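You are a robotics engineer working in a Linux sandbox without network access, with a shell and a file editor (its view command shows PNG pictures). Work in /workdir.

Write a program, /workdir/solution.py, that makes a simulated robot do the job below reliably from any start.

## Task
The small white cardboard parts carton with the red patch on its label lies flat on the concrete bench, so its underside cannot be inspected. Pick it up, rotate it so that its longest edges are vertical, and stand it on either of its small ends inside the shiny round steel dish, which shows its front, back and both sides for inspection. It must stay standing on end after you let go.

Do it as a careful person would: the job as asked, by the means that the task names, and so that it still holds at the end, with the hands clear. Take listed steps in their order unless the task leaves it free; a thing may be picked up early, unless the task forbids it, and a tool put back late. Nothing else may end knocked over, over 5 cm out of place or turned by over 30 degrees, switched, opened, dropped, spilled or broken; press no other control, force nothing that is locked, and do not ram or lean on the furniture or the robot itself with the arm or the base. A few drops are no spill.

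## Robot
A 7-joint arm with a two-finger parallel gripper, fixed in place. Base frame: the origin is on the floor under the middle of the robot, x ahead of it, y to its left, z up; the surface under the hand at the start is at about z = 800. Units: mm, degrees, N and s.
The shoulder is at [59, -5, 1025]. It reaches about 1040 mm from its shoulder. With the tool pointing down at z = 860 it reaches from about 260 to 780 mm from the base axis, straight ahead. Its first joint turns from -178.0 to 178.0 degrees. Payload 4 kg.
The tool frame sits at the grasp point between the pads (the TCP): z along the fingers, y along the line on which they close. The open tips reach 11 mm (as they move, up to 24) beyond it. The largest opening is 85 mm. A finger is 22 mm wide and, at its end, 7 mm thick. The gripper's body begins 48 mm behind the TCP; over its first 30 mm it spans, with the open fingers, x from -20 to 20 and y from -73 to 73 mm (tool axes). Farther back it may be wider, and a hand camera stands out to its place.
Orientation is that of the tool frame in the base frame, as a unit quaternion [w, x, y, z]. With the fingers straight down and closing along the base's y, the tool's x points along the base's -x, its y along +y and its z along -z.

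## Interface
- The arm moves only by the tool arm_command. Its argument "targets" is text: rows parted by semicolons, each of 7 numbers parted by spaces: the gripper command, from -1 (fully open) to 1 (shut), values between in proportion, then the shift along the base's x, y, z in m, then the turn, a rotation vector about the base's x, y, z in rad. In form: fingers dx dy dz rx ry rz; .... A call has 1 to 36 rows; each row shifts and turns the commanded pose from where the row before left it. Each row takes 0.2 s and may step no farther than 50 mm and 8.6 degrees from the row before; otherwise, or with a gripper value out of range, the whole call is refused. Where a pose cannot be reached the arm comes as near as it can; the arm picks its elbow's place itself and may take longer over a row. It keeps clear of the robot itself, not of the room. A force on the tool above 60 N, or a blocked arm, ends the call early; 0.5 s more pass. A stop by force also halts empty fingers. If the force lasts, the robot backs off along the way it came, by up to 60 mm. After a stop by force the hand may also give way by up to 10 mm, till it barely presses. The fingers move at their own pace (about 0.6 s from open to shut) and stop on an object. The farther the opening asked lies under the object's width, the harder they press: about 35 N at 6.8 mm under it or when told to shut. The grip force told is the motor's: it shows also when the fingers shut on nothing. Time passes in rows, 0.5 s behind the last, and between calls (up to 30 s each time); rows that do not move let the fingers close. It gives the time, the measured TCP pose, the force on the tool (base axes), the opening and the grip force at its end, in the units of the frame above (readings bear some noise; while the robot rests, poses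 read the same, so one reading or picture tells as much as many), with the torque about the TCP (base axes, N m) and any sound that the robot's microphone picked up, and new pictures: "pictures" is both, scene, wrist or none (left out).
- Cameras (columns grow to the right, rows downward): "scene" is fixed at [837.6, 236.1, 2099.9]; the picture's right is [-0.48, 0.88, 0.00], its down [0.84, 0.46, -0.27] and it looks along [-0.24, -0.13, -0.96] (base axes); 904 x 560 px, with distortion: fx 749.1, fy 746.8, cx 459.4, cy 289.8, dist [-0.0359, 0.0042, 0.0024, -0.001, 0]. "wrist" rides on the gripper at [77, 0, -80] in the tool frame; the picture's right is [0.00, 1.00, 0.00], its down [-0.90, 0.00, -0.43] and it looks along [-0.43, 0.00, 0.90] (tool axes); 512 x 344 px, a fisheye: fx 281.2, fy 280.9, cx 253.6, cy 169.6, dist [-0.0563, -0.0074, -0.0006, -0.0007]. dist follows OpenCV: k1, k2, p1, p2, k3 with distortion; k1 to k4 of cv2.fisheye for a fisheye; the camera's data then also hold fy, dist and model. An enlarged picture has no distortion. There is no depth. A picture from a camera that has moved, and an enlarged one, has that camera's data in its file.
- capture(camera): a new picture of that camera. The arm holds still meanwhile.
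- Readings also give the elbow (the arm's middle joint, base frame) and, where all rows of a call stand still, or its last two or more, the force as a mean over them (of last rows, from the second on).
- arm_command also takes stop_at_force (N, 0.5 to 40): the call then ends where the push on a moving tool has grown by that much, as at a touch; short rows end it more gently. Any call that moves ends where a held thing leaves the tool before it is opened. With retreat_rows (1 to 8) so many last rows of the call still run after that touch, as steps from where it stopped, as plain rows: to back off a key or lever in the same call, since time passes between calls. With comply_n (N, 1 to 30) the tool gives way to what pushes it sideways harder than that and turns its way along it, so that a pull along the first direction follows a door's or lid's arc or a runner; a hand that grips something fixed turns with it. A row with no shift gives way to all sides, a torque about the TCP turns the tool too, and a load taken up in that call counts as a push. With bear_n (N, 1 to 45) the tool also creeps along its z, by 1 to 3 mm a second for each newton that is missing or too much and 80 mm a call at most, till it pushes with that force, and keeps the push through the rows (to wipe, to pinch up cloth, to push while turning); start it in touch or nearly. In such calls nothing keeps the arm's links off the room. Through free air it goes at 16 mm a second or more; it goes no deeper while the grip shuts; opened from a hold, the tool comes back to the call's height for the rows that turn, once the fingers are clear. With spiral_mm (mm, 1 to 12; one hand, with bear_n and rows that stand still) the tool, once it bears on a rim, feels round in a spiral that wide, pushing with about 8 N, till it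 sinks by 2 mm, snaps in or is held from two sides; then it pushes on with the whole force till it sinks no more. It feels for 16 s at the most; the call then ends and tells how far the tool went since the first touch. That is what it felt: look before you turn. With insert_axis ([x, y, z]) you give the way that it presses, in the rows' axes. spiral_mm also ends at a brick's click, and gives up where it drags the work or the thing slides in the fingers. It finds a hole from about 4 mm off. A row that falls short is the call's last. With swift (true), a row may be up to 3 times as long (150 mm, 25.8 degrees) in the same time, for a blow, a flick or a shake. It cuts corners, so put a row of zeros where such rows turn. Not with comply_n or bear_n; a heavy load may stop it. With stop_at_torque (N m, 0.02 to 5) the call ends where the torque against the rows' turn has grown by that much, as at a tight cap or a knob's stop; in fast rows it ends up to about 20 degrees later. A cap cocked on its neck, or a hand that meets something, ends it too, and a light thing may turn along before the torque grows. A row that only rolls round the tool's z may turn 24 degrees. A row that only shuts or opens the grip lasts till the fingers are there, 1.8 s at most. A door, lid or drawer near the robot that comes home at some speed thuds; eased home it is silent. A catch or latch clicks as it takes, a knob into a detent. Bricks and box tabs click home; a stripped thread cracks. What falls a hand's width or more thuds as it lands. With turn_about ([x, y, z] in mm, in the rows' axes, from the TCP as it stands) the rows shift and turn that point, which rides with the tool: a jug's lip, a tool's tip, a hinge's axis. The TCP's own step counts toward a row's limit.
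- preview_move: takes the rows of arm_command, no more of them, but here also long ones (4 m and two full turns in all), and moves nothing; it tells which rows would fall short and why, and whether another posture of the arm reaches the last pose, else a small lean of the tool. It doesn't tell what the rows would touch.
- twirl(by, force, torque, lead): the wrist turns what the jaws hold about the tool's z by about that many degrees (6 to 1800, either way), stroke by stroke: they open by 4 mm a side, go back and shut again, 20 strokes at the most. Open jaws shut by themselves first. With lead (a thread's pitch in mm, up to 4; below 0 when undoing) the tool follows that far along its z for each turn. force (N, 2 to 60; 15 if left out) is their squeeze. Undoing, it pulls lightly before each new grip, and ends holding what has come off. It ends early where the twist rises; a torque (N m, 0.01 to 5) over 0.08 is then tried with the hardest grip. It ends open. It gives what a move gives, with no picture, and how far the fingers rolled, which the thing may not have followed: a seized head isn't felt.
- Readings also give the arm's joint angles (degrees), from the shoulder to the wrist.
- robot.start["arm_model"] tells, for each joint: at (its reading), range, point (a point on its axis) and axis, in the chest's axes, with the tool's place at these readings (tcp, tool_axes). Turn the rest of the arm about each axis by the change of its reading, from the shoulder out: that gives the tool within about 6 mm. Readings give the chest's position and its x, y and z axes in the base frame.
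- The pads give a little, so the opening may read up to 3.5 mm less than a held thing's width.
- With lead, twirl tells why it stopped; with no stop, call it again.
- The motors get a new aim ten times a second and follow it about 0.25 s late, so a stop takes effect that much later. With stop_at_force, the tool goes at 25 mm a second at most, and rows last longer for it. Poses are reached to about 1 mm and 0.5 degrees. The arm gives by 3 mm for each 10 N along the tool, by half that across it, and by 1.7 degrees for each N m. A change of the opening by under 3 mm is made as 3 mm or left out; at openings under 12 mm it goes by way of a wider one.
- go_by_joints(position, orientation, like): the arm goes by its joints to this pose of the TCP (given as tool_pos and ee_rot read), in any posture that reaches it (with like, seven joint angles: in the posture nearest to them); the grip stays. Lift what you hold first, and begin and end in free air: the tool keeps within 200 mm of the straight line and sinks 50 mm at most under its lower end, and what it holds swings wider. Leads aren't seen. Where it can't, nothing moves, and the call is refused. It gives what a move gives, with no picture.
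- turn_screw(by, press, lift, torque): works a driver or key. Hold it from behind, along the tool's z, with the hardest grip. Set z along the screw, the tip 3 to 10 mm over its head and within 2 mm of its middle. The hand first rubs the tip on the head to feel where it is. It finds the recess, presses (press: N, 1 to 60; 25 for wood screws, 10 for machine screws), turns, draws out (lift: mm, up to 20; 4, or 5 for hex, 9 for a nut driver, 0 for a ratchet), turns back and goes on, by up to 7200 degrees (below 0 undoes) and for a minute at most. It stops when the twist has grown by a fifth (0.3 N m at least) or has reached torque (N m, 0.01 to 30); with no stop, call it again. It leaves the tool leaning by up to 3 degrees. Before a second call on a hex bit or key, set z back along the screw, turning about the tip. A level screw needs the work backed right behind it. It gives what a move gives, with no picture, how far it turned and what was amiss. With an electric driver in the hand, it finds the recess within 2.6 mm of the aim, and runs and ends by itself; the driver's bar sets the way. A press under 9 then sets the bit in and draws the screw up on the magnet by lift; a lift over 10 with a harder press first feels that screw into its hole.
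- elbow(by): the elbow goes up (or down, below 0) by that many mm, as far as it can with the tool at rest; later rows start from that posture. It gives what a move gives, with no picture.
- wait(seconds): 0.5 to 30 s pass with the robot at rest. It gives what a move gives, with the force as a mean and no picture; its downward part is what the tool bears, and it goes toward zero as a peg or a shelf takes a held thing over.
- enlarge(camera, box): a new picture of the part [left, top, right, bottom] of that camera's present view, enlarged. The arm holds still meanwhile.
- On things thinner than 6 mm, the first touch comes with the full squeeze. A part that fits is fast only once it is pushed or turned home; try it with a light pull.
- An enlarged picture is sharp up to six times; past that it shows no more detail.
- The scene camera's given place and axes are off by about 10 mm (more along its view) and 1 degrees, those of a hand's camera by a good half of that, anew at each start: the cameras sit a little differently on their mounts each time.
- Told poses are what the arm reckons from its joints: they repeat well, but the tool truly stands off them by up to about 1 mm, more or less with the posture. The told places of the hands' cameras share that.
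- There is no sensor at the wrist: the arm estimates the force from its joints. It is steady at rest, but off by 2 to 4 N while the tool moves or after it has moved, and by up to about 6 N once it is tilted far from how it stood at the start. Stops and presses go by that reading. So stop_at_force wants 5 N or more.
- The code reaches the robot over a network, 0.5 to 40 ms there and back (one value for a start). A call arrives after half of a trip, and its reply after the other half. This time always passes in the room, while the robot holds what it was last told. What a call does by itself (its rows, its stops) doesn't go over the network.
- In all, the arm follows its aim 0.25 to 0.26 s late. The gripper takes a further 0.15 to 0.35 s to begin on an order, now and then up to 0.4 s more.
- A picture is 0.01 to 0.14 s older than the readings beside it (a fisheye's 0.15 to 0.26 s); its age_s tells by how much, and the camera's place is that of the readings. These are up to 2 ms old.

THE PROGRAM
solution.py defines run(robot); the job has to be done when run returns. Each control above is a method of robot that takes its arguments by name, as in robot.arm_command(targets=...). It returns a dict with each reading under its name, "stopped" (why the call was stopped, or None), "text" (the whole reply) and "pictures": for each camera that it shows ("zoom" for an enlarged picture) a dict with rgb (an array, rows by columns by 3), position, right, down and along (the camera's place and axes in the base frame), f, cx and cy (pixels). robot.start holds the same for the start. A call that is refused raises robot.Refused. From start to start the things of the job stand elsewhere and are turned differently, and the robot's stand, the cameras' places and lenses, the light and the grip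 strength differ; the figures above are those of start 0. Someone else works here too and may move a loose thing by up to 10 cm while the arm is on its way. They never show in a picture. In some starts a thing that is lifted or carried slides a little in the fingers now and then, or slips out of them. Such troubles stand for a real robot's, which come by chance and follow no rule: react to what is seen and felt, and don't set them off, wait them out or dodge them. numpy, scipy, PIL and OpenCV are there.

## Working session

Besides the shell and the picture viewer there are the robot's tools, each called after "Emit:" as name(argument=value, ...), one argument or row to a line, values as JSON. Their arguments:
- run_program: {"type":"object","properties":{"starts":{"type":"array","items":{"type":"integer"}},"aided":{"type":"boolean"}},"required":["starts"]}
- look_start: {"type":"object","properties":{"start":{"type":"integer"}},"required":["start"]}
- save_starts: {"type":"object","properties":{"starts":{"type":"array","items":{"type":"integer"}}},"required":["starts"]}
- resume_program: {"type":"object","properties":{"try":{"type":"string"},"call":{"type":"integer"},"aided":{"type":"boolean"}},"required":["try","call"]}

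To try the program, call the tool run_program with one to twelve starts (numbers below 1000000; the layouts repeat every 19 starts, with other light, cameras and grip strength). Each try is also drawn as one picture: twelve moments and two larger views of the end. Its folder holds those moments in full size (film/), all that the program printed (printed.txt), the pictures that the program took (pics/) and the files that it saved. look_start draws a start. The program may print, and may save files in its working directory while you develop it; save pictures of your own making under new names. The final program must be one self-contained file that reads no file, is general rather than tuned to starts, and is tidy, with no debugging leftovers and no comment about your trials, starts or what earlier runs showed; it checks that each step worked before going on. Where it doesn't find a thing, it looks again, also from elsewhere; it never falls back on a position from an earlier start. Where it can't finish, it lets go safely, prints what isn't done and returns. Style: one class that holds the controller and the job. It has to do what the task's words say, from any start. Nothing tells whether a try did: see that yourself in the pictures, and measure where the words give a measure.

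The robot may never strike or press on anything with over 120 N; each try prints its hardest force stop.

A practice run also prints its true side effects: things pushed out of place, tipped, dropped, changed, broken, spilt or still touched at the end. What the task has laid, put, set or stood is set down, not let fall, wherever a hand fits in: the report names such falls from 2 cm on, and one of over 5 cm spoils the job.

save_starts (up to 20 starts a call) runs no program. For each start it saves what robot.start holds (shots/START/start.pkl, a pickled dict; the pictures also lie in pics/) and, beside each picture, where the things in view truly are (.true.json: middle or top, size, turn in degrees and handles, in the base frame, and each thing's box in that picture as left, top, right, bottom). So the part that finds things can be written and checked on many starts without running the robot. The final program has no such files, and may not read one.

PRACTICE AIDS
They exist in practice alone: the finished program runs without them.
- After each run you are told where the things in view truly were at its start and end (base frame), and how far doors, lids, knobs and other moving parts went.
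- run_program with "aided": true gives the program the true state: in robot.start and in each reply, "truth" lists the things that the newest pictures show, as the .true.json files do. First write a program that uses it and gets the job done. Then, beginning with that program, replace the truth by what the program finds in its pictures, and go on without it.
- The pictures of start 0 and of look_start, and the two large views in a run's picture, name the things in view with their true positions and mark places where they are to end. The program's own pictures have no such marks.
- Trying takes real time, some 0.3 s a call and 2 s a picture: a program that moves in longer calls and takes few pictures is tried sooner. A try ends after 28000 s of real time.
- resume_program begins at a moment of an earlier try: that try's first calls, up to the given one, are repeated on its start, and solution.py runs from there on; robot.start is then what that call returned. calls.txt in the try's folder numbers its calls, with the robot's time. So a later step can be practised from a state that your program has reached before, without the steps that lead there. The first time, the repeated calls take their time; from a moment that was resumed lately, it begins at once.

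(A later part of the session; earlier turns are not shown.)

View /workdir/pics/ov0.png

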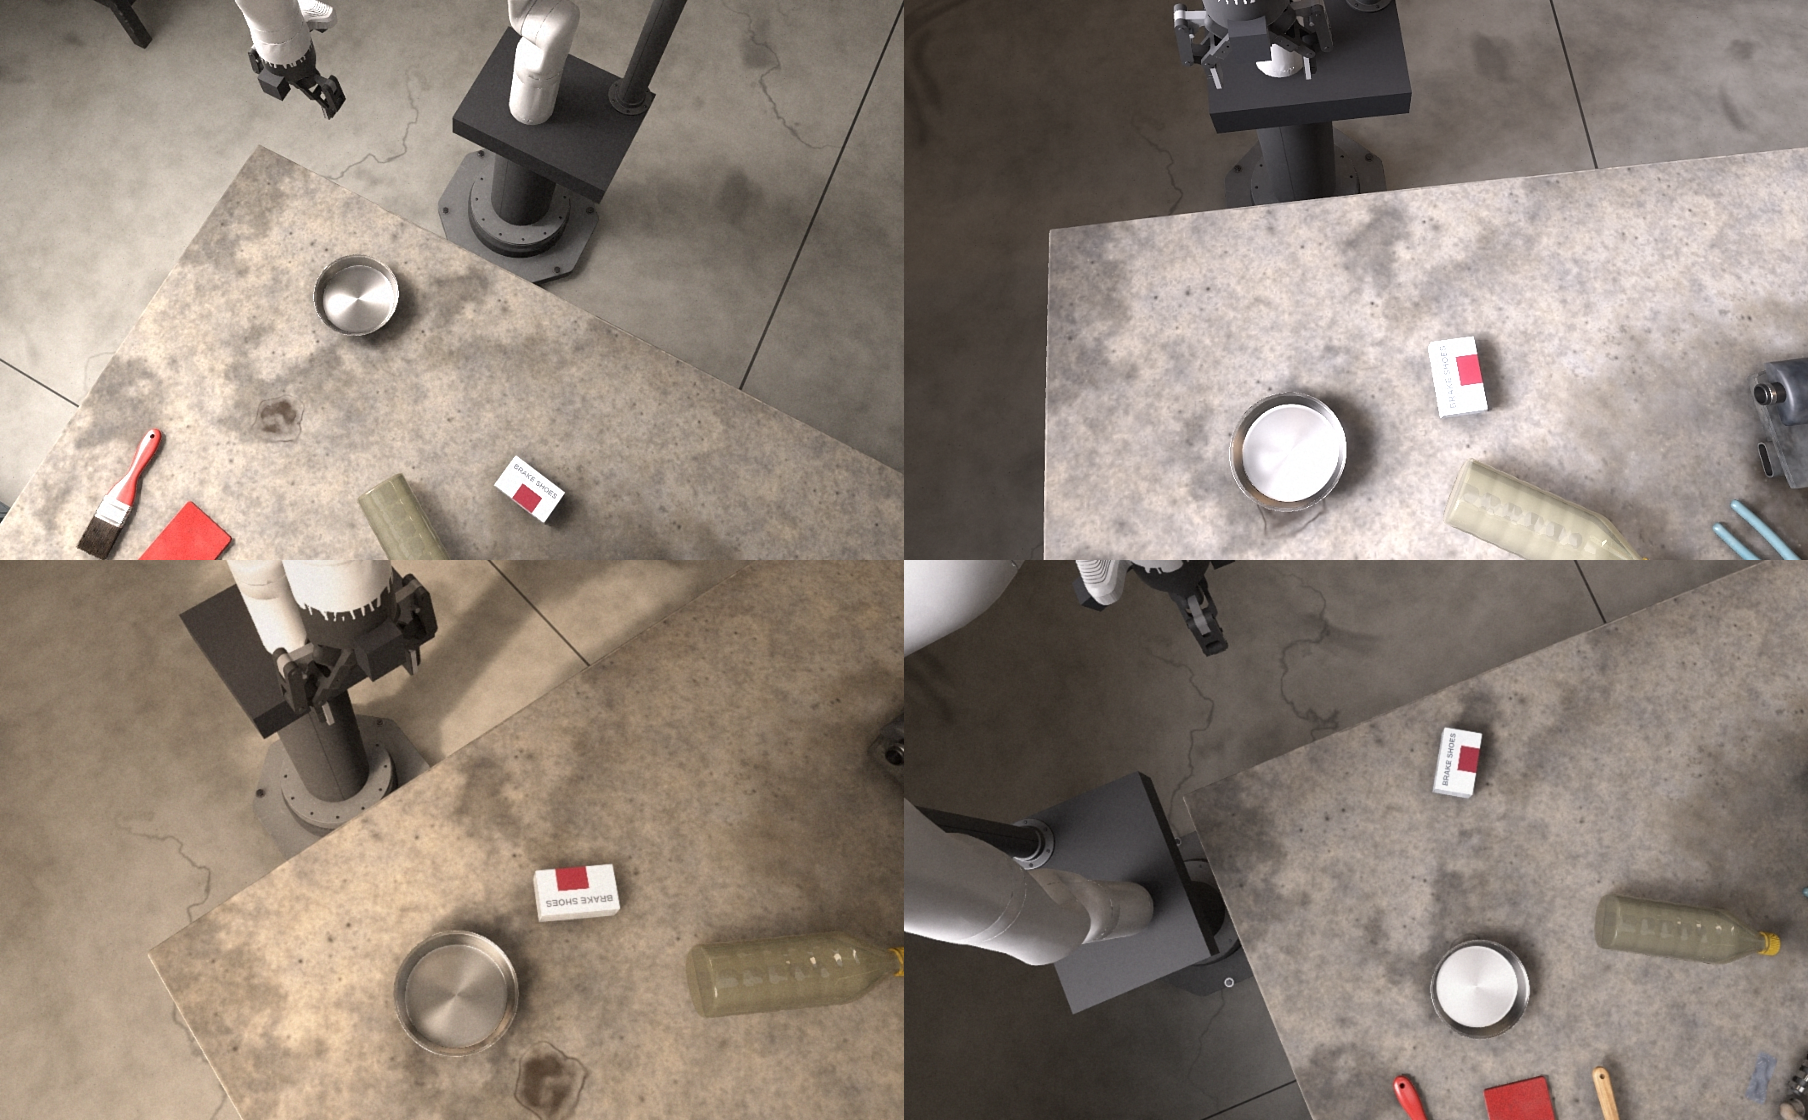

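View /workdir/pics/ov1.png

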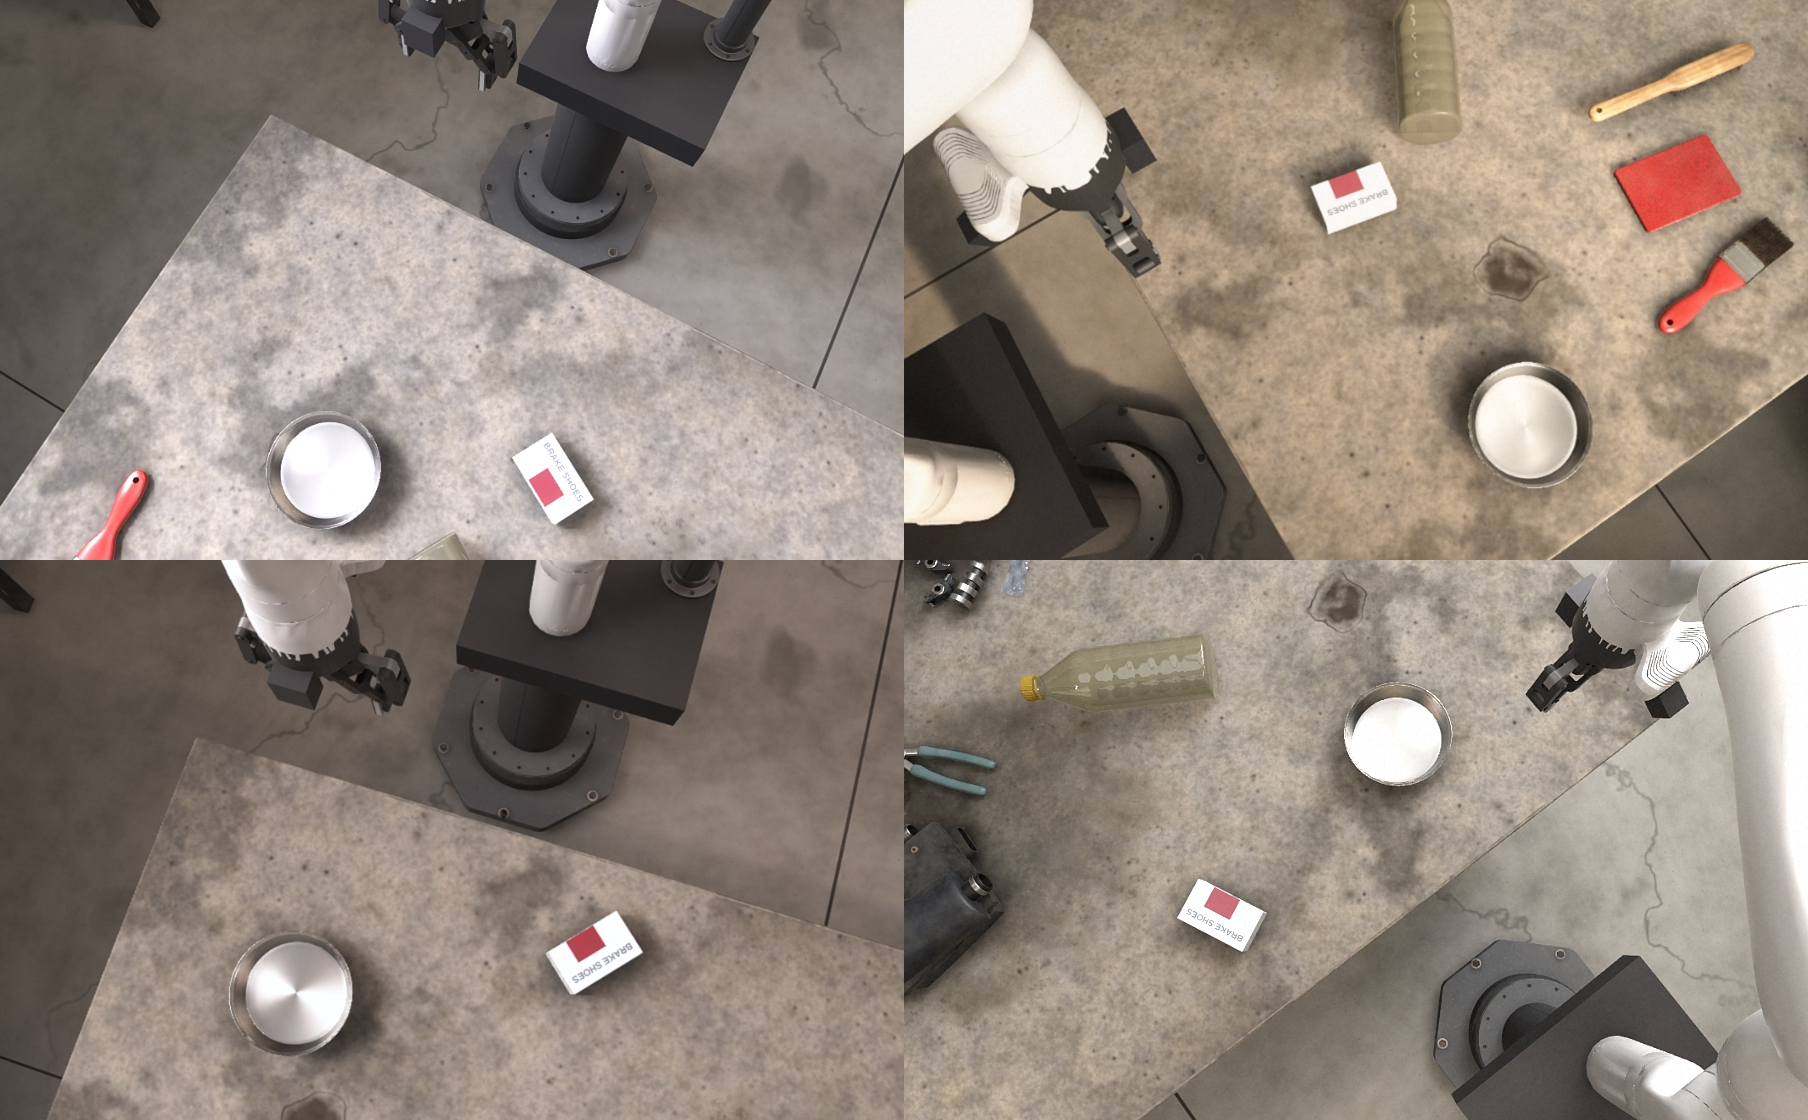

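View /workdir/pics/ov2.png

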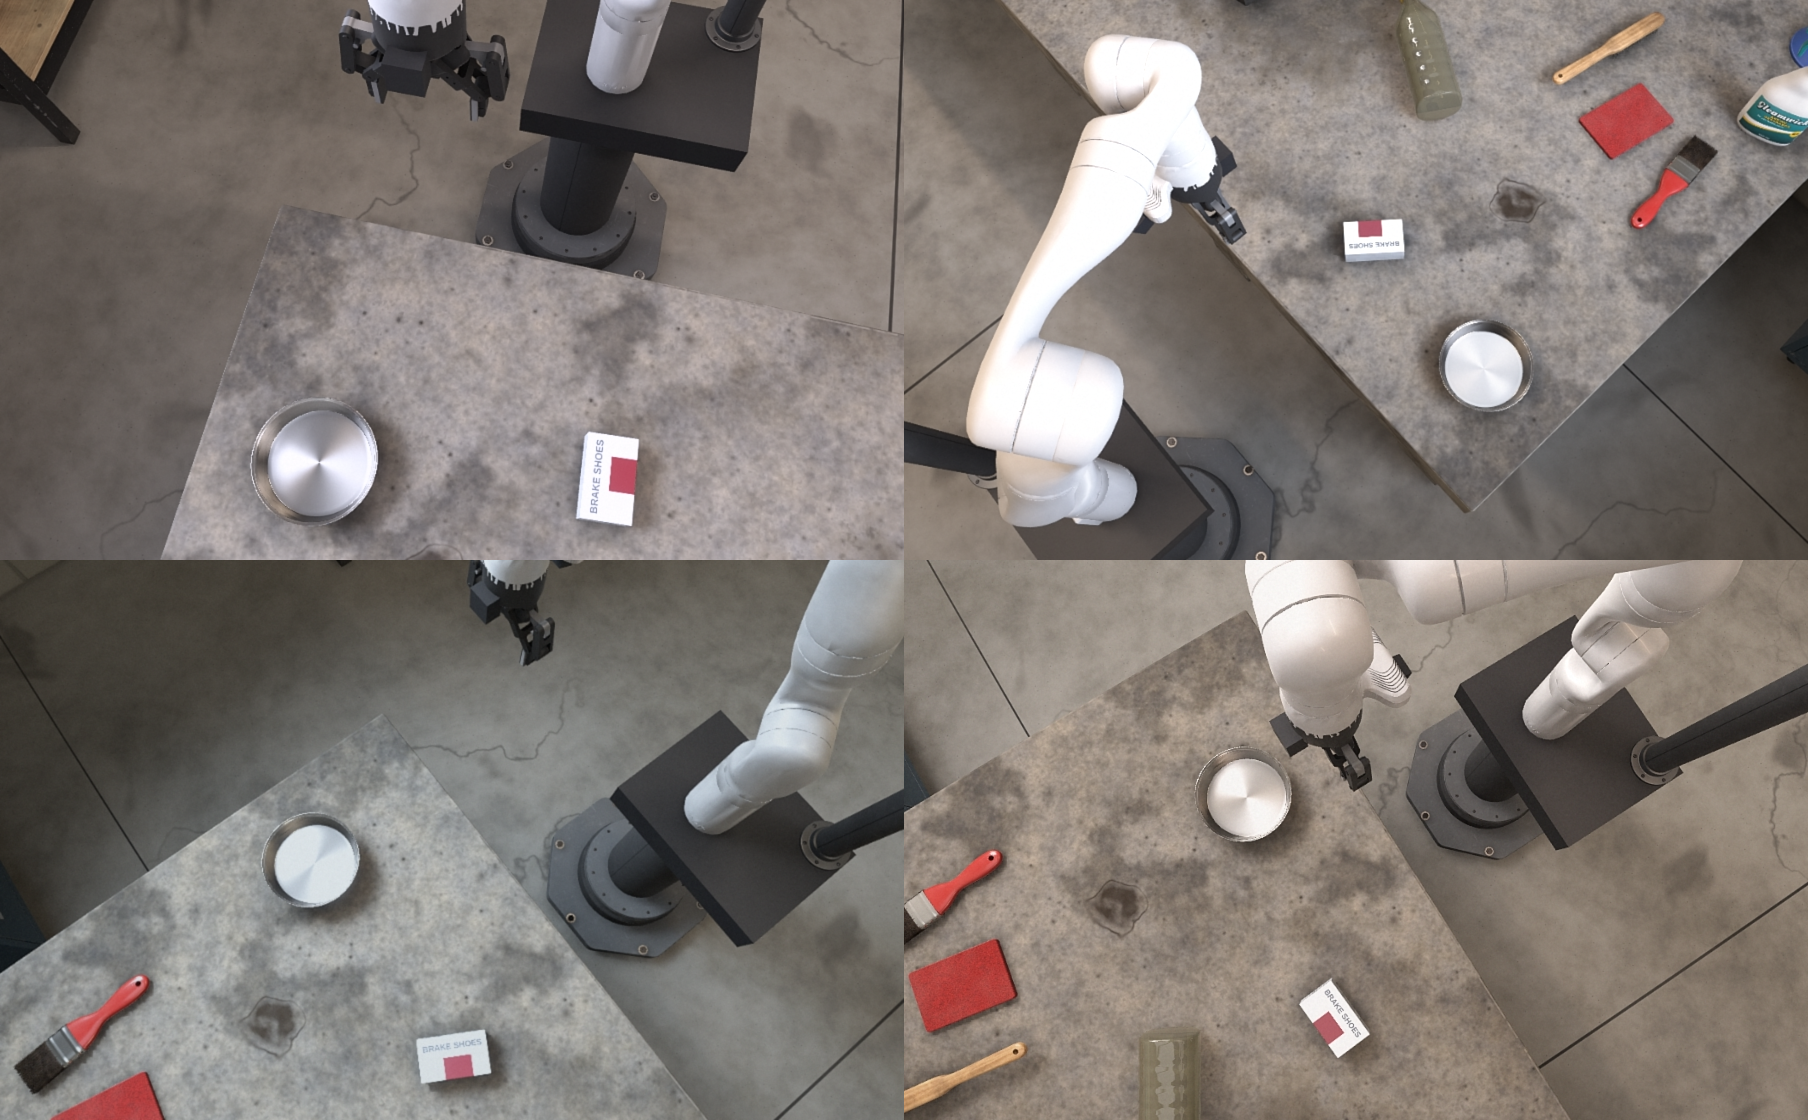

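View /workdir/pics/ov3.png

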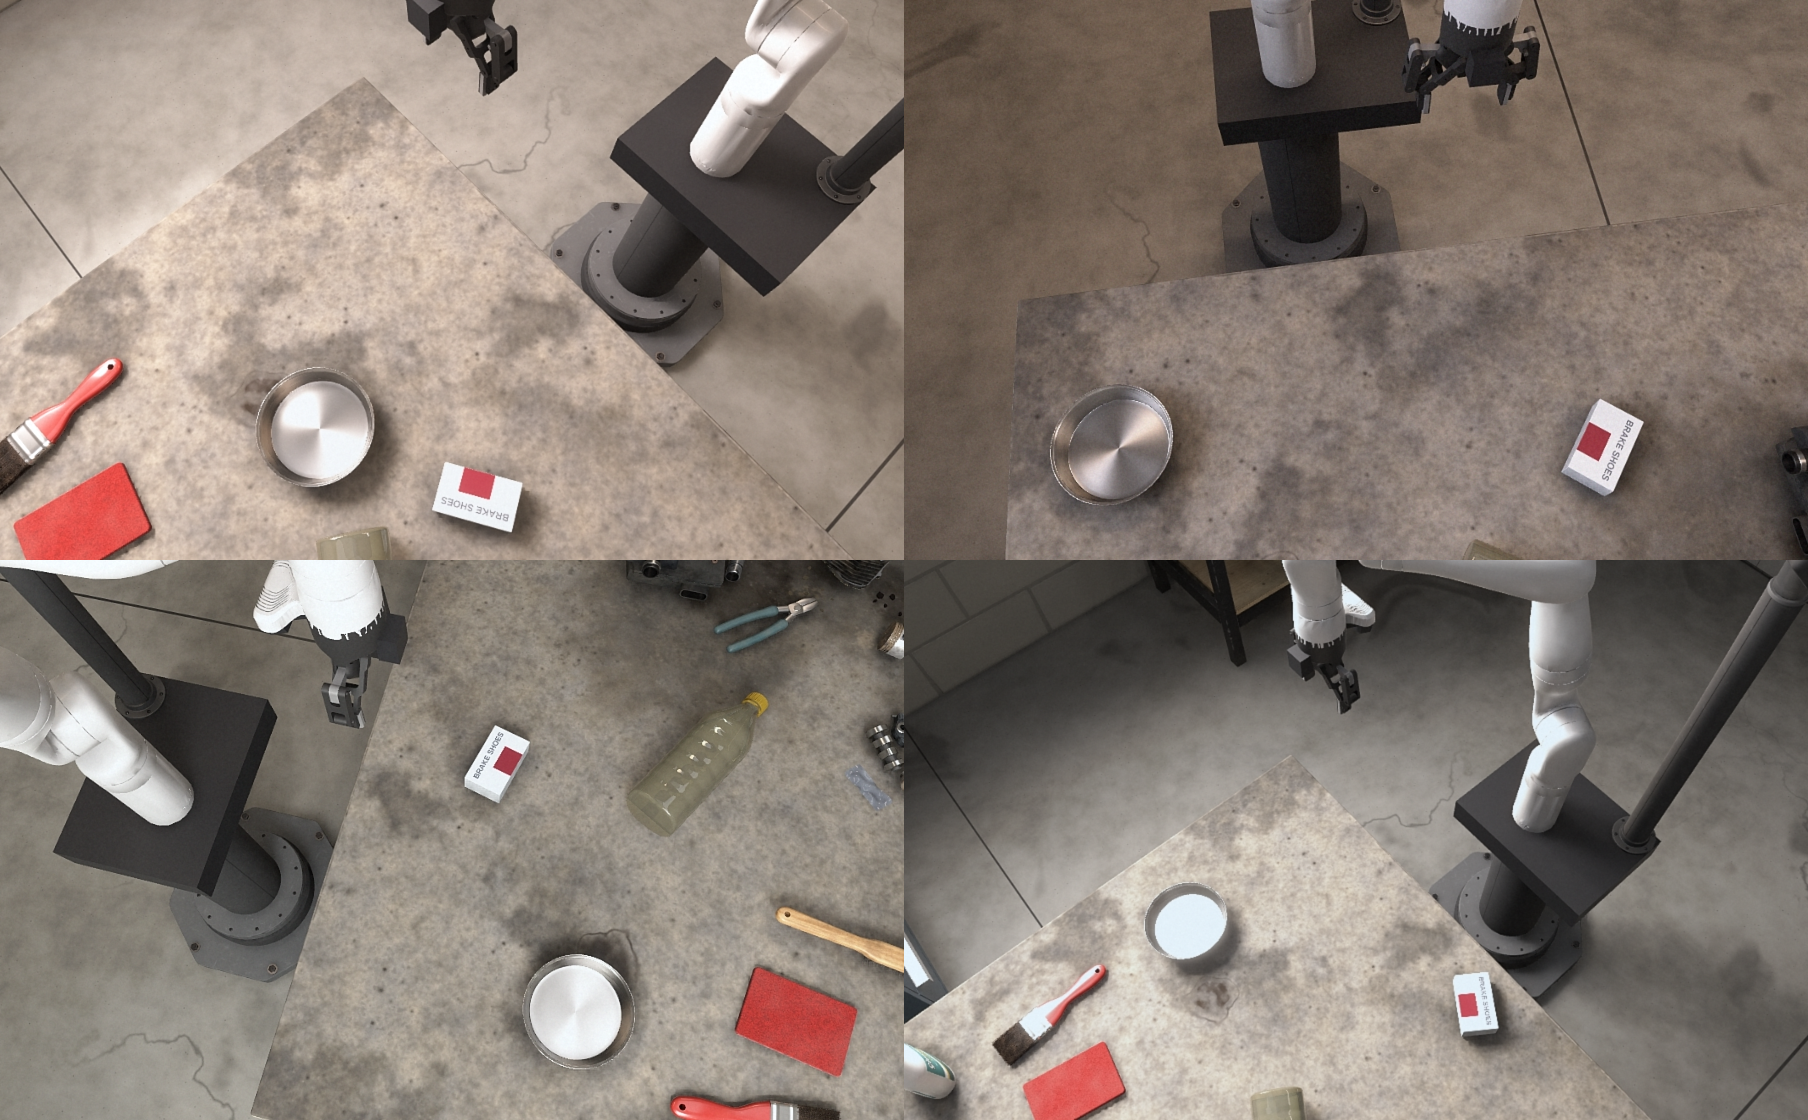

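View /workdir/pics/ov4.png

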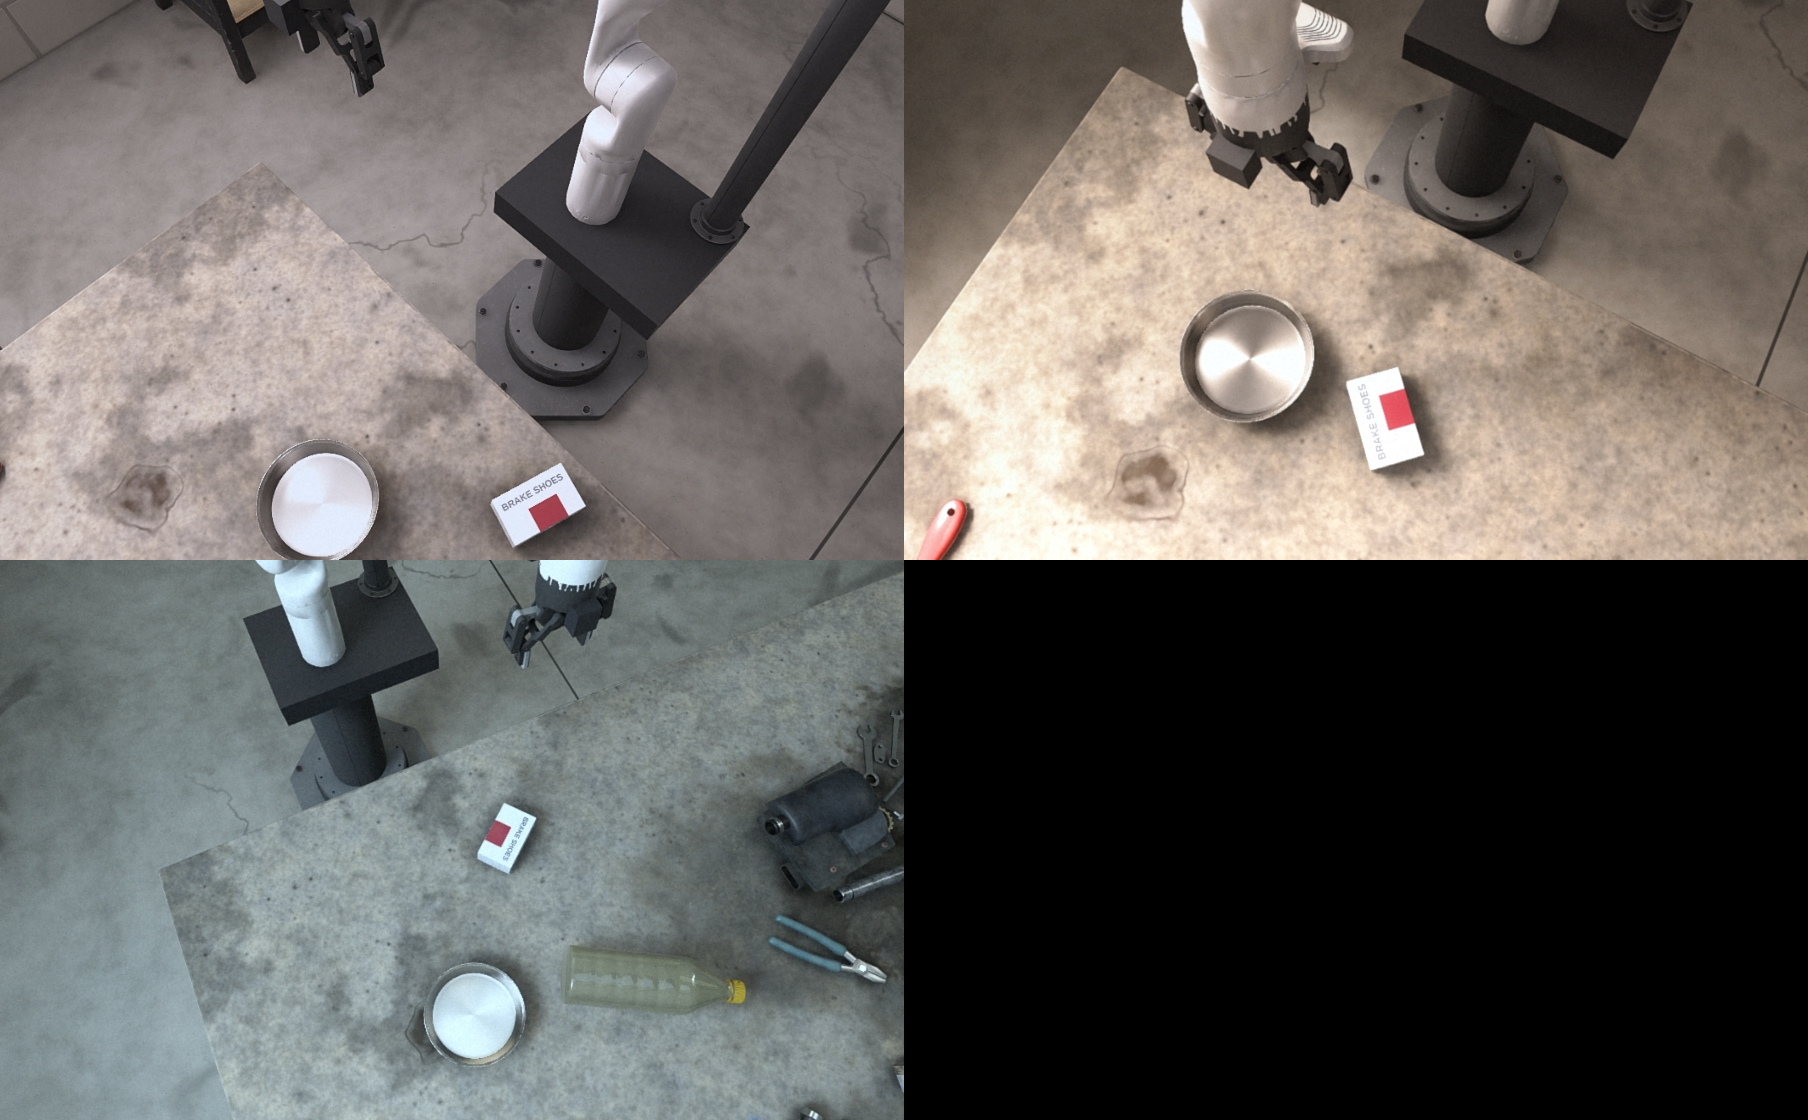

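```bash
cd /workdir; cat > kin.py <<'E'
import numpy as np, pickle, json
from scipy.spatial.transform import Rotation as Rot
class Arm:
    def __init__(s,start):
        m=start['arm_model']
        A=np.array(start['chest axes'],float).T; c=np.array(start['chest position'],float)
        s.q0=np.radians(m['at']); s.lim=np.radians(m['range'])
        s.pt=np.array(m['point'])@A.T+c; ax=np.array(m['axis'])@A.T; s.ax=ax/np.linalg.norm(ax,axis=1)[:,None]
        s.tcp=A@np.array(m['tcp'])+c; s.R=Rot.from_matrix(A@np.array(m['tool_axes']).T).as_matrix()
    def fk(s,q):
        R=np.eye(3);t=np.zeros(3);P=[];W=[]
        Rs=Rot.from_rotvec(s.ax*(q-s.q0)[:,None]).as_matrix()
        for i in range(7):
            P.append(R@s.pt[i]+t);W.append(R@s.ax[i])
            t=t+R@(s.pt[i]-Rs[i]@s.pt[i]);R=R@Rs[i]
        return R@s.tcp+t,R@s.R,np.array(P),np.array(W)
    def ik(s,p,R,q,it=80):
        q=q.copy()
        for _ in range(it):
            pp,RR,P,W=s.fk(q)
            e=np.r_[(p-pp)/300,Rot.from_matrix(R@RR.T).as_rotvec()]
            if np.linalg.norm(e)<1e-3: return q,True
            J=np.vstack([np.cross(W,pp-P).T/300,W.T])
            d=J.T@np.linalg.solve(J@J.T+1e-3*np.eye(6),e)
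            d*=min(1,.3/abs(d).max())
            q=np.clip(q+d,s.lim[:,0],s.lim[:,1])
        return q,False
if __name__=='__main__':
  for i in range(19):
    st=pickle.load(open(f'shots/{i}/start.pkl','rb'));arm=Arm(st)
    t=json.load(open(f'shots/{i}/pics/000_scene.true.json'))['things']
    c=np.array(t[0]['centre']);yaw=np.radians(t[0]['yaw']);d=np.array(t[1]['top'])
    u=np.array([np.cos(yaw),np.sin(yaw),0]);n=np.array([0,0,1.])
    if u@(c-[59,0,0])<0:u=-u
    az=np.arctan2(c[1],c[0])
    print(i,st['joint angles'],'r',round(np.hypot(*c[:2])),'rel',round(np.degrees(np.arctan2(u[1],u[0])-az)),'dish r',round(np.hypot(*d[:2])))
    for a in (35,45,55):
        a_=np.radians(a);z=np.cos(a_)*u-np.sin(a_)*n;x=np.sin(a_)*u+np.cos(a_)*n
        R=np.c_[x,np.cross(z,x),z];p=c-10*u+8*n
        q,ok=arm.ik(p,R,np.array([-az*0+az,.8,0,1.2,0,.8,1.57]))
        r=d-[59,0,0];r[2]=0;r/=np.linalg.norm(r);h=-r;uu=-n
        z=np.cos(a_)*uu-np.sin(a_)*h;x=np.sin(a_)*uu+np.cos(a_)*h
        R=np.c_[x,np.cross(z,x),z];p=d+60*n+8*h
        q2,ok2=arm.ik(p,R,np.array([np.arctan2(d[1],d[0]),.8,0,1.2,0,.8,-1.57]))
        print('   ',a,ok,np.degrees(q).round(),ok2,np.degrees(q2).round())
E
python3 kin.py
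```

```text
0 [-11.6, 17.9, 33.9, 78.9, -9.9, 86.1, -135.2] r 823 rel 57 dish r 607
    35 True [ -4.  72. -29.  54. -36.  49. 101.] True [ -14.   28.   -6.  120.  -37.   -5. -141.]
    45 True [  2.  68. -20.  51. -31.  52.  91.] True [ -36.   36.  -36.  129.  -34.  -31. -138.]
    55 True [  9.  67. -12.  45. -25.  58.  80.] True [ -44.   50.  -50.  136.  -26.  -57. -136.]
1 [107.5, -30.5, 69.1, 92.8, 28.7, 97.9, 142.9] r 698 rel -15 dish r 741
    35 True [ 14.  51. -20. 116. -41. -51.  27.] True [   4.   40.   11.   95.  -34.   13. -150.]
    45 True [ 28.  44.   3. 111. -46. -23.  24.] True [ -13.   41.  -15.  104.  -39.  -12. -136.]
    55 True [ 41.  44.  25. 103. -40.   4.  13.] True [ -31.   51.  -41.  111.  -31.  -38. -129.]
2 [13.4, 12.0, 26.9, 80.2, -5.5, 89.1, -167.0] r 692 rel 53 dish r 713
    35 True [-40.  64. -41.  91. -41.  28. 118.] True [  -5.   37.    9.  100.  -35.    9. -148.]
    45 True [-31.  56. -31.  89. -37.  31. 106.] True [ -25.   40.  -20.  109.  -39.  -17. -135.]
    55 True [-21.  51. -20.  86. -31.  35.  93.] True [ -41.   51.  -44.  116.  -29.  -42. -130.]
3 [21.3, 13.9, -16.9, 76.6, 4.0, 90.1, 142.1] r 660 rel 58 dish r 642
    35 True [-48.  63. -39.  92. -39.  34. 120.] True [ -34.   32.    1.  112.  -37.    1. -143.]
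    45 True [-40.  55. -31.  91. -36.  35. 110.] True [ -56.   38.  -30.  121.  -36.  -26. -136.]
    55 True [-30.  50. -21.  89. -30.  37.  98.] True [ -68.   50.  -47.  128.  -27.  -50. -134.]
4 [-1.1, 11.9, 18.5, 78.2, -3.8, 90.5, -160.7] r 790 rel 44 dish r 894
    35 True [-21.  67. -39.  79. -42.  23. 107.] True [   4.   59.   19.   54.  -27.   35. -165.]
    45 True [-11.  60. -25.  75. -37.  29.  91.] True [   2.   55.   12.   69.  -36.   14. -151.]
    55 True [ -1.  57. -13.  68. -30.  38.  77.] True [ -12.   56.  -15.   78.  -40.  -12. -130.]
5 [-49.6, 23.8, -81.1, 81.1, 23.6, 94.5, 151.3] r 682 rel -15 dish r 767
    35 True [ -2.  51. -24. 120. -38. -55.  27.] True [ -19.   44.   14.   88.  -33.   17. -152.]
    45 True [ 10.  43.  -4. 115. -44. -27.  25.] True [ -33.   43.   -8.   97.  -40.   -7. -137.]
    55 True [ 25.  42.  21. 107. -41.   0.  17.] True [ -51.   52.  -38.  105.  -32.  -33. -128.]
6 [0.6, 10.4, 32.9, 85.4, -5.6, 85.9, -147.6] r 571 rel -59 dish r 722
    35 True [  73.   56.   36.  107. -132.  -36.   45.] True [  -9.   38.   10.   98.  -34.   10. -148.]
    45 True [ 89.  82.  87. 108. -59.  45. -35.] True [ -27.   40.  -18.  107.  -39.  -15. -135.]
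    55 True [ 82.  66.  75. 106. -48.  40. -38.] True [ -44.   51.  -43.  114.  -30.  -40. -130.]
7 [-2.0, 26.7, 32.4, 76.5, -14.2, 81.0, -146.3] r 652 rel -3 dish r 627
    35 True [  7.  56. -40. 126. -26. -60.  39.] True [  -6.   30.   -3.  117.  -37.   -2. -142.]
    45 True [ 16.  45. -26. 120. -35. -35.  36.] True [ -28.   37.  -34.  125.  -35.  -29. -137.]
    55 True [ 33.  39.  -0. 113. -38.  -7.  31.] True [ -38.   50.  -49.  132.  -26.  -54. -135.]
8 [-6.0, 12.9, 28.6, 76.9, -6.2, 91.8, -146.2] r 694 rel -3 dish r 793
    35 True [-19.  57. -41. 120. -26. -53.  43.] True [ -12.   46.   15.   82.  -32.   20. -154.]
    45 True [ -8.  46. -25. 114. -35. -29.  41.] True [ -23.   45.   -4.   92.  -40.   -3. -139.]
    55 True [ 10.  41.   2. 106. -37.  -3.  33.] True [ -43.   53.  -35.  100.  -34.  -30. -128.]
9 [-29.8, 24.9, -69.5, 82.3, 23.4, 88.6, 141.5] r 660 rel -40 dish r 696
    35 True [ 40.  52.  24. 110. -83. -31.  21.] True [ -20.   36.    8.  103.  -36.    8. -146.]
    45 True [ 59.  65.  67. 108. -70.  18.  -2.] True [ -41.   39.  -23.  111.  -38.  -18. -135.]
    55 True [ 50.  56.  57. 102. -45.  22. -17.] True [ -55.   51.  -45.  119.  -29.  -43. -131.]
10 [-59.4, 14.7, 0.5, 92.2, -0.1, 73.0, -120.0] r 664 rel -33 dish r 732
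    35 True [ 32.  49.   9. 114. -67. -41.  16.] True [ -20.   40.   11.   95.  -34.   12. -149.]
    45 True [ 51.  52.  45. 111. -70.  -2.  13.] True [ -38.   41.  -15.  104.  -39.  -13. -135.]
    55 True [ 49.  51.  50. 105. -45.  15.  -8.] True [ -55.   51.  -42.  112.  -31.  -38. -129.]
11 [6.7, 12.8, 23.4, 89.7, -5.2, 78.5, -162.9] r 688 rel 74 dish r 601
    35 True [-17.  68. -31.  69. -31.  59. 116.] True [ -20.   28.   -7.  121.  -38.   -5. -141.]
    45 True [-12.  62. -25.  70. -28.  57. 109.] True [ -42.   36.  -37.  130.  -34.  -32. -138.]
    55 True [ -5.  57. -19.  70. -23.  56. 102.] True [ -50.   50.  -50.  137.  -25.  -58. -136.]
12 [-1.9, 19.0, 40.0, 78.1, -12.1, 87.1, -139.0] r 737 rel -68 dish r 822
    35 True [ 62.  96. 100.  64. -52.  67. -64.] True [   4.   49.   17.   76.  -30.   23. -157.]
    45 True [ 59.  85.  86.  64. -45.  64. -62.] True [  -4.   47.    1.   87.  -39.    1. -142.]
    55 True [ 53.  75.  73.  63. -38.  62. -61.] True [ -24.   53.  -31.   95.  -36.  -26. -127.]
13 [-2.9, 18.2, -43.0, 87.0, 12.5, 79.7, 139.1] r 856 rel -61 dish r 756
    35 True [ 55.  92.  99.  24. -46.  74. -77.] True [ -15.   42.   13.   90.  -33.   15. -151.]
    45 True [ 49.  86.  81.  20. -37.  76. -74.] True [ -30.   42.  -11.  100.  -40.   -9. -136.]
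    55 False [ 38.  85.  70.   2. -36.  86. -76.] True [ -49.   52.  -39.  107.  -32.  -35. -129.]
14 [-37.6, 26.7, -79.7, 86.8, 26.3, 88.2, 138.1] r 600 rel 60 dish r 789
    35 True [-39.  61. -42. 102. -40.  30. 126.] True [  -6.   45.   15.   84.  -32.   19. -154.]
    45 True [-30.  53. -35. 102. -37.  30. 116.] True [ -17.   44.   -5.   94.  -40.   -4. -138.]
    55 True [-19.  46. -25. 100. -32.  32. 104.] True [ -37.   53.  -36.  101.  -33.  -31. -128.]
15 [-26.5, 13.8, 21.4, 75.0, -5.0, 92.3, -132.9] r 510 rel 30 dish r 789
    35 True [-43.  77. -68. 142. -17. -40.  94.] True [ -10.   46.   15.   83.  -32.   19. -154.]
    45 True [-35.  61. -63. 138. -27. -30.  87.] True [ -21.   45.   -4.   93.  -40.   -4. -138.]
    55 True [-23.  44. -50. 133. -36. -14.  83.] True [ -41.   53.  -36.  101.  -34.  -30. -128.]
16 [-7.2, 7.5, 31.0, 82.9, -3.8, 90.7, -142.1] r 570 rel -45 dish r 698
    35 True [ 79.  50.  26. 118. -95. -34.  19.] True [  11.   36.    7.  103.  -35.    7. -147.]
    45 True [100.  70.  76. 117. -70.  24. -11.] True [ -10.   39.  -23.  112.  -38.  -19. -135.]
    55 True [ 91.  56.  65. 114. -50.  23. -20.] True [ -24.   51.  -45.  119.  -29.  -44. -131.]
17 [14.3, 27.8, 41.3, 77.9, -18.1, 80.9, -153.5] r 672 rel 35 dish r 680
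    35 True [-49.  72. -63. 110. -36.  -9. 111.] True [  -3.   34.    5.  107.  -36.    5. -145.]
    45 True [-36.  56. -46. 106. -40.   1. 100.] True [ -25.   39.  -26.  115.  -38.  -22. -135.]
    55 True [-19.  46. -24. 101. -36.  15.  83.] True [ -38.   50.  -46.  122.  -28.  -46. -132.]
18 [19.5, 26.5, -21.0, 67.4, 9.3, 87.6, 141.2] r 638 rel -65 dish r 860
    35 True [ 79.  97.  97.  90. -57.  57. -51.] True [   6.   54.   18.   66.  -29.   29. -161.]
    45 True [ 75.  84.  88.  91. -53.  54. -48.] True [   2.   51.    7.   78.  -37.    8. -146.]
    55 True [ 69.  70.  75.  90. -43.  50. -49.] True [ -16.   55.  -24.   86.  -38.  -19. -128.]
```

```bash
cd /workdir; sed -n '1,/^if __name__/p' kin.py | sed '$d' > solution.py; cat >> solution.py <<'E'

Z=np.array([0,0,1.])
def quat(R):
    q=Rot.from_matrix(R).as_quat(); return [float(q[3]),*map(float,q[:3])]
def toolR(u,n,a):
    a=np.radians(a);z=np.cos(a)*u-np.sin(a)*n;x=np.sin(a)*u+np.cos(a)*n
    return np.c_[x,np.cross(z,x),z]
class J:
    def __init__(s,robot):
        s.r=robot;s.s=robot.start;s.arm=Arm(robot.start);s.g=-1
    def pose(s):
        w,x,y,z=s.s['ee_rot'];return np.array(s.s['tool_pos']),Rot.from_quat([x,y,z,w]).as_matrix()
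    def log(s,t):
        print(t,{k:v for k,v in s.s.items() if k in('time_s','tool_pos','ee_rot','wrist_force','ft_torque','opening','grip_force','joint angles','stopped','elbow')})
    def move(s,p,R,step=40,**k):
        p0,R0=s.pose();d=p-p0;w=Rot.from_matrix(R@R0.T).as_rotvec()
        n=int(max(1,np.ceil(np.linalg.norm(d)/step),np.ceil(np.degrees(np.linalg.norm(w))/8)))
        row=' '.join('%.5f'%v for v in [s.g,*(d/n/1000),*(w/n)])
        s.s=s.r.arm_command(targets=';'.join([row]*n),**k);s.log('move')
        p1,R1=s.pose();print('  err',(p1-p).round(1),np.degrees(Rot.from_matrix(R1@R.T).magnitude()).round(2))
    def grip(s,g,**k):
        s.g=g;s.s=s.r.arm_command(targets=f'{g} 0 0 0 0 0 0',**k);s.log('grip')
    def joints(s,p,R,seed):
        q,ok=s.arm.ik(p,R,seed);print('ik',ok,np.degrees(q).round())
        s.s=s.r.go_by_joints(position=[float(v) for v in p],orientation=quat(R),like=[float(v) for v in np.degrees(q)]);s.log('joints');print(s.s['text'])
def run(robot):
    j=J(robot);T=robot.start['truth'];print(T)
    T=T['things'] if isinstance(T,dict) else T
    t={x['name']:x for x in T}
    c=np.array(t['white parts carton']['centre']);yaw=np.radians(t['white parts carton']['yaw']);d=np.array(t['parts dish']['top'])
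    u=np.array([np.cos(yaw),np.sin(yaw),0])
    if u@(c-[59,0,0])<0:u=-u
    az=np.arctan2(c[1],c[0]);R=toolR(u,Z,45);p=c-8*u+8*Z
    j.joints(p+130*Z-20*u,R,np.array([-az,.8,0,1.2,0,.3,0]))
    j.move(p+130*Z-20*u,R,pictures='both')
    j.move(p+50*Z,R,pictures='both')
    j.move(p,R,stop_at_force=10,pictures='both');print(j.s['text'])
    j.grip(1,pictures='both');print(j.s['text'])
    j.move(p+120*Z,R,pictures='both')
    j.s=robot.wait(seconds=1);j.log('wait')
    r=d-[59,0,0];r[2]=0;r/=np.linalg.norm(r);h=Rot.from_rotvec(Z*np.radians(-25)).apply(-r)
    R2=toolR(-Z,h,45);p2=d+58*Z+8*h
    j.joints(p2+70*Z,R2,np.array([-np.arctan2(d[1],d[0]),.8,0,1.2,0,.3,-2.6]))
    j.move(p2+70*Z,R2,pictures='both')
    j.move(p2+10*Z,R2,pictures='both')
    j.move(p2-25*Z,R2,stop_at_force=6,pictures='both');print(j.s['text'])
    j.grip(-1,pictures='both')
    p3,R3=j.pose()
    j.move(p3-90*R3[:,2],R3,pictures='both');print(j.s['truth'])
E
```

```text
(no output)
```

Emit:
run_program(
  starts=[0],
  aided=true,
)

```text
start 0: the program ran to its end; ended at 42 s after 13 calls; force stops 0; side effects: none; picture: runs/002_start0/film.png
truly, at the start (base frame, mm): white parts carton middle [751.0, 336.0, 817.0], turned 81.0 degrees; parts dish top [601.0, -84.0, 814.0], turned 51.0 degrees; steel parts dish middle [601.0, -84.0, 821.0], turned 51.0 degrees
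truly, at the end (base frame, mm): white parts carton middle [601.0, -83.0, 864.0], turned 64.0 degrees; parts dish top [601.0, -84.0, 814.0], turned 51.0 degrees; steel parts dish middle [601.0, -84.0, 821.0], turned 51.0 degrees
 1377.0]}
  err [-0.9 -0.8 -0.2] 0.31
move {'stopped': None, 'time_s': 38.2, 'tool_pos': [594.8, -77.6, 881.7], 'ee_rot': [0.366, 0.267, 0.884, -0.114], 'wrist_force': [-2.7, 0.9, -2.9], 'ft_torque': [-0.13, -0.47, 0.13], 'opening': 59.8, 'grip_force': 33.4, 'joint angles': [31.0, 34.4, 32.9, 123.7, -51.4, -14.0, -168.2], 'elbow': [269.1, 118.1, 1369.9]}
  err [ 0.4  1.9 -0.3] 0.36
move {'stopped': "stopped in row 1: the force on the tool changed by as much as was asked; the commanded pose now lies on the row's line, as far along as the tool got", 'time_s': 39.5, 'tool_pos': [595.0, -79.1, 872.6], 'ee_rot': [0.371, 0.269, 0.882, -0.113], 'wrist_force': [-3.3, 0.0, -1.6], 'ft_torque': [-0.09, -0.32, 0.0], 'opening': 59.8, 'grip_force': 34.4, 'joint angles': [27.6, 35.1, 28.4, 124.4, -49.0, -17.6, -170.9], 'elbow': [279.0, 108.0, 1366.9]}
  err [ 0.6  0.4 25.6] 0.63
time_s: 39.5
tool_pos: [595.0, -79.1, 872.6]
ee_rot: [0.371, 0.269, 0.882, -0.113]
wrist_force: [-3.3, 0.0, -1.6]
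ft_torque: [-0.09, -0.32, 0.0]
opening: 59.8
grip_force: 34.4
joint angles: [27.6, 35.1, 28.4, 124.4, -49.0, -17.6, -170.9]
elbow: [279.0, 108.0, 1366.9]
joints allow a turn about the tool's z of: [30.0, -360.0]
chest position: [0.3, 0.0, 1024.6]
chest axes: [[1.0, 0.0, 0.0], [0.0, 1.0, 0.0], [0.0, 0.0, 1.0]]
stopped in row 1: the force on the tool changed by as much as was asked; the commanded pose now lies on the row's line, as far along as the tool got
grip {'stopped': None, 'time_s': 40.7, 'tool_pos': [595.1, -79.1, 872.6], 'ee_rot': [0.366, 0.269, 0.884, -0.113], 'wrist_force': [-4.0, 1.3, -1.2], 'ft_torque': [-0.31, -0.56, -0.08], 'opening': 85.3, 'grip_force': 0.1, 'joint angles': [28.3, 35.1, 29.7, 123.9, -49.9, -15.9, -169.7], 'elbow': [277.9, 110.0, 1367.0]}
move {'stopped': None, 'time_s': 42.1, 'tool_pos': [541.4, -43.0, 936.7], 'ee_rot': [0.365, 0.269, 0.884, -0.112], 'wrist_force': [-4.1, -0.3, -0.2], 'ft_torque': [-0.14, -0.5, 0.22], 'opening': 85.3, 'grip_force': 0.0, 'joint angles': [63.8, 33.4, 69.4, 129.5, -76.2, 2.6, -146.9], 'elbow': [173.1, 207.9, 1373.1]}
  err [-1.   0.4  0.5] 0.15
[{'name': 'white parts carton', 'centre': [601.0, -83.0, 864.0], 'size': [100.0, 60.0, 35.0], 'yaw': 64.0, 'tilt': 90, 'foot_top_z': [814.0, 914.0]}, {'name': 'parts dish', 'top': [601.0, -84.0, 814.0], 'size': [94.0, 94.0], 'yaw': 51.0}, {'name': 'steel parts dish', 'centre': [601.0, -84.0, 821.0], 'size': [150.0, 146.0, 42.0], 'yaw': 51.0, 'tilt': 0, 'foot_top_z': [800.0, 842.0]}]
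```

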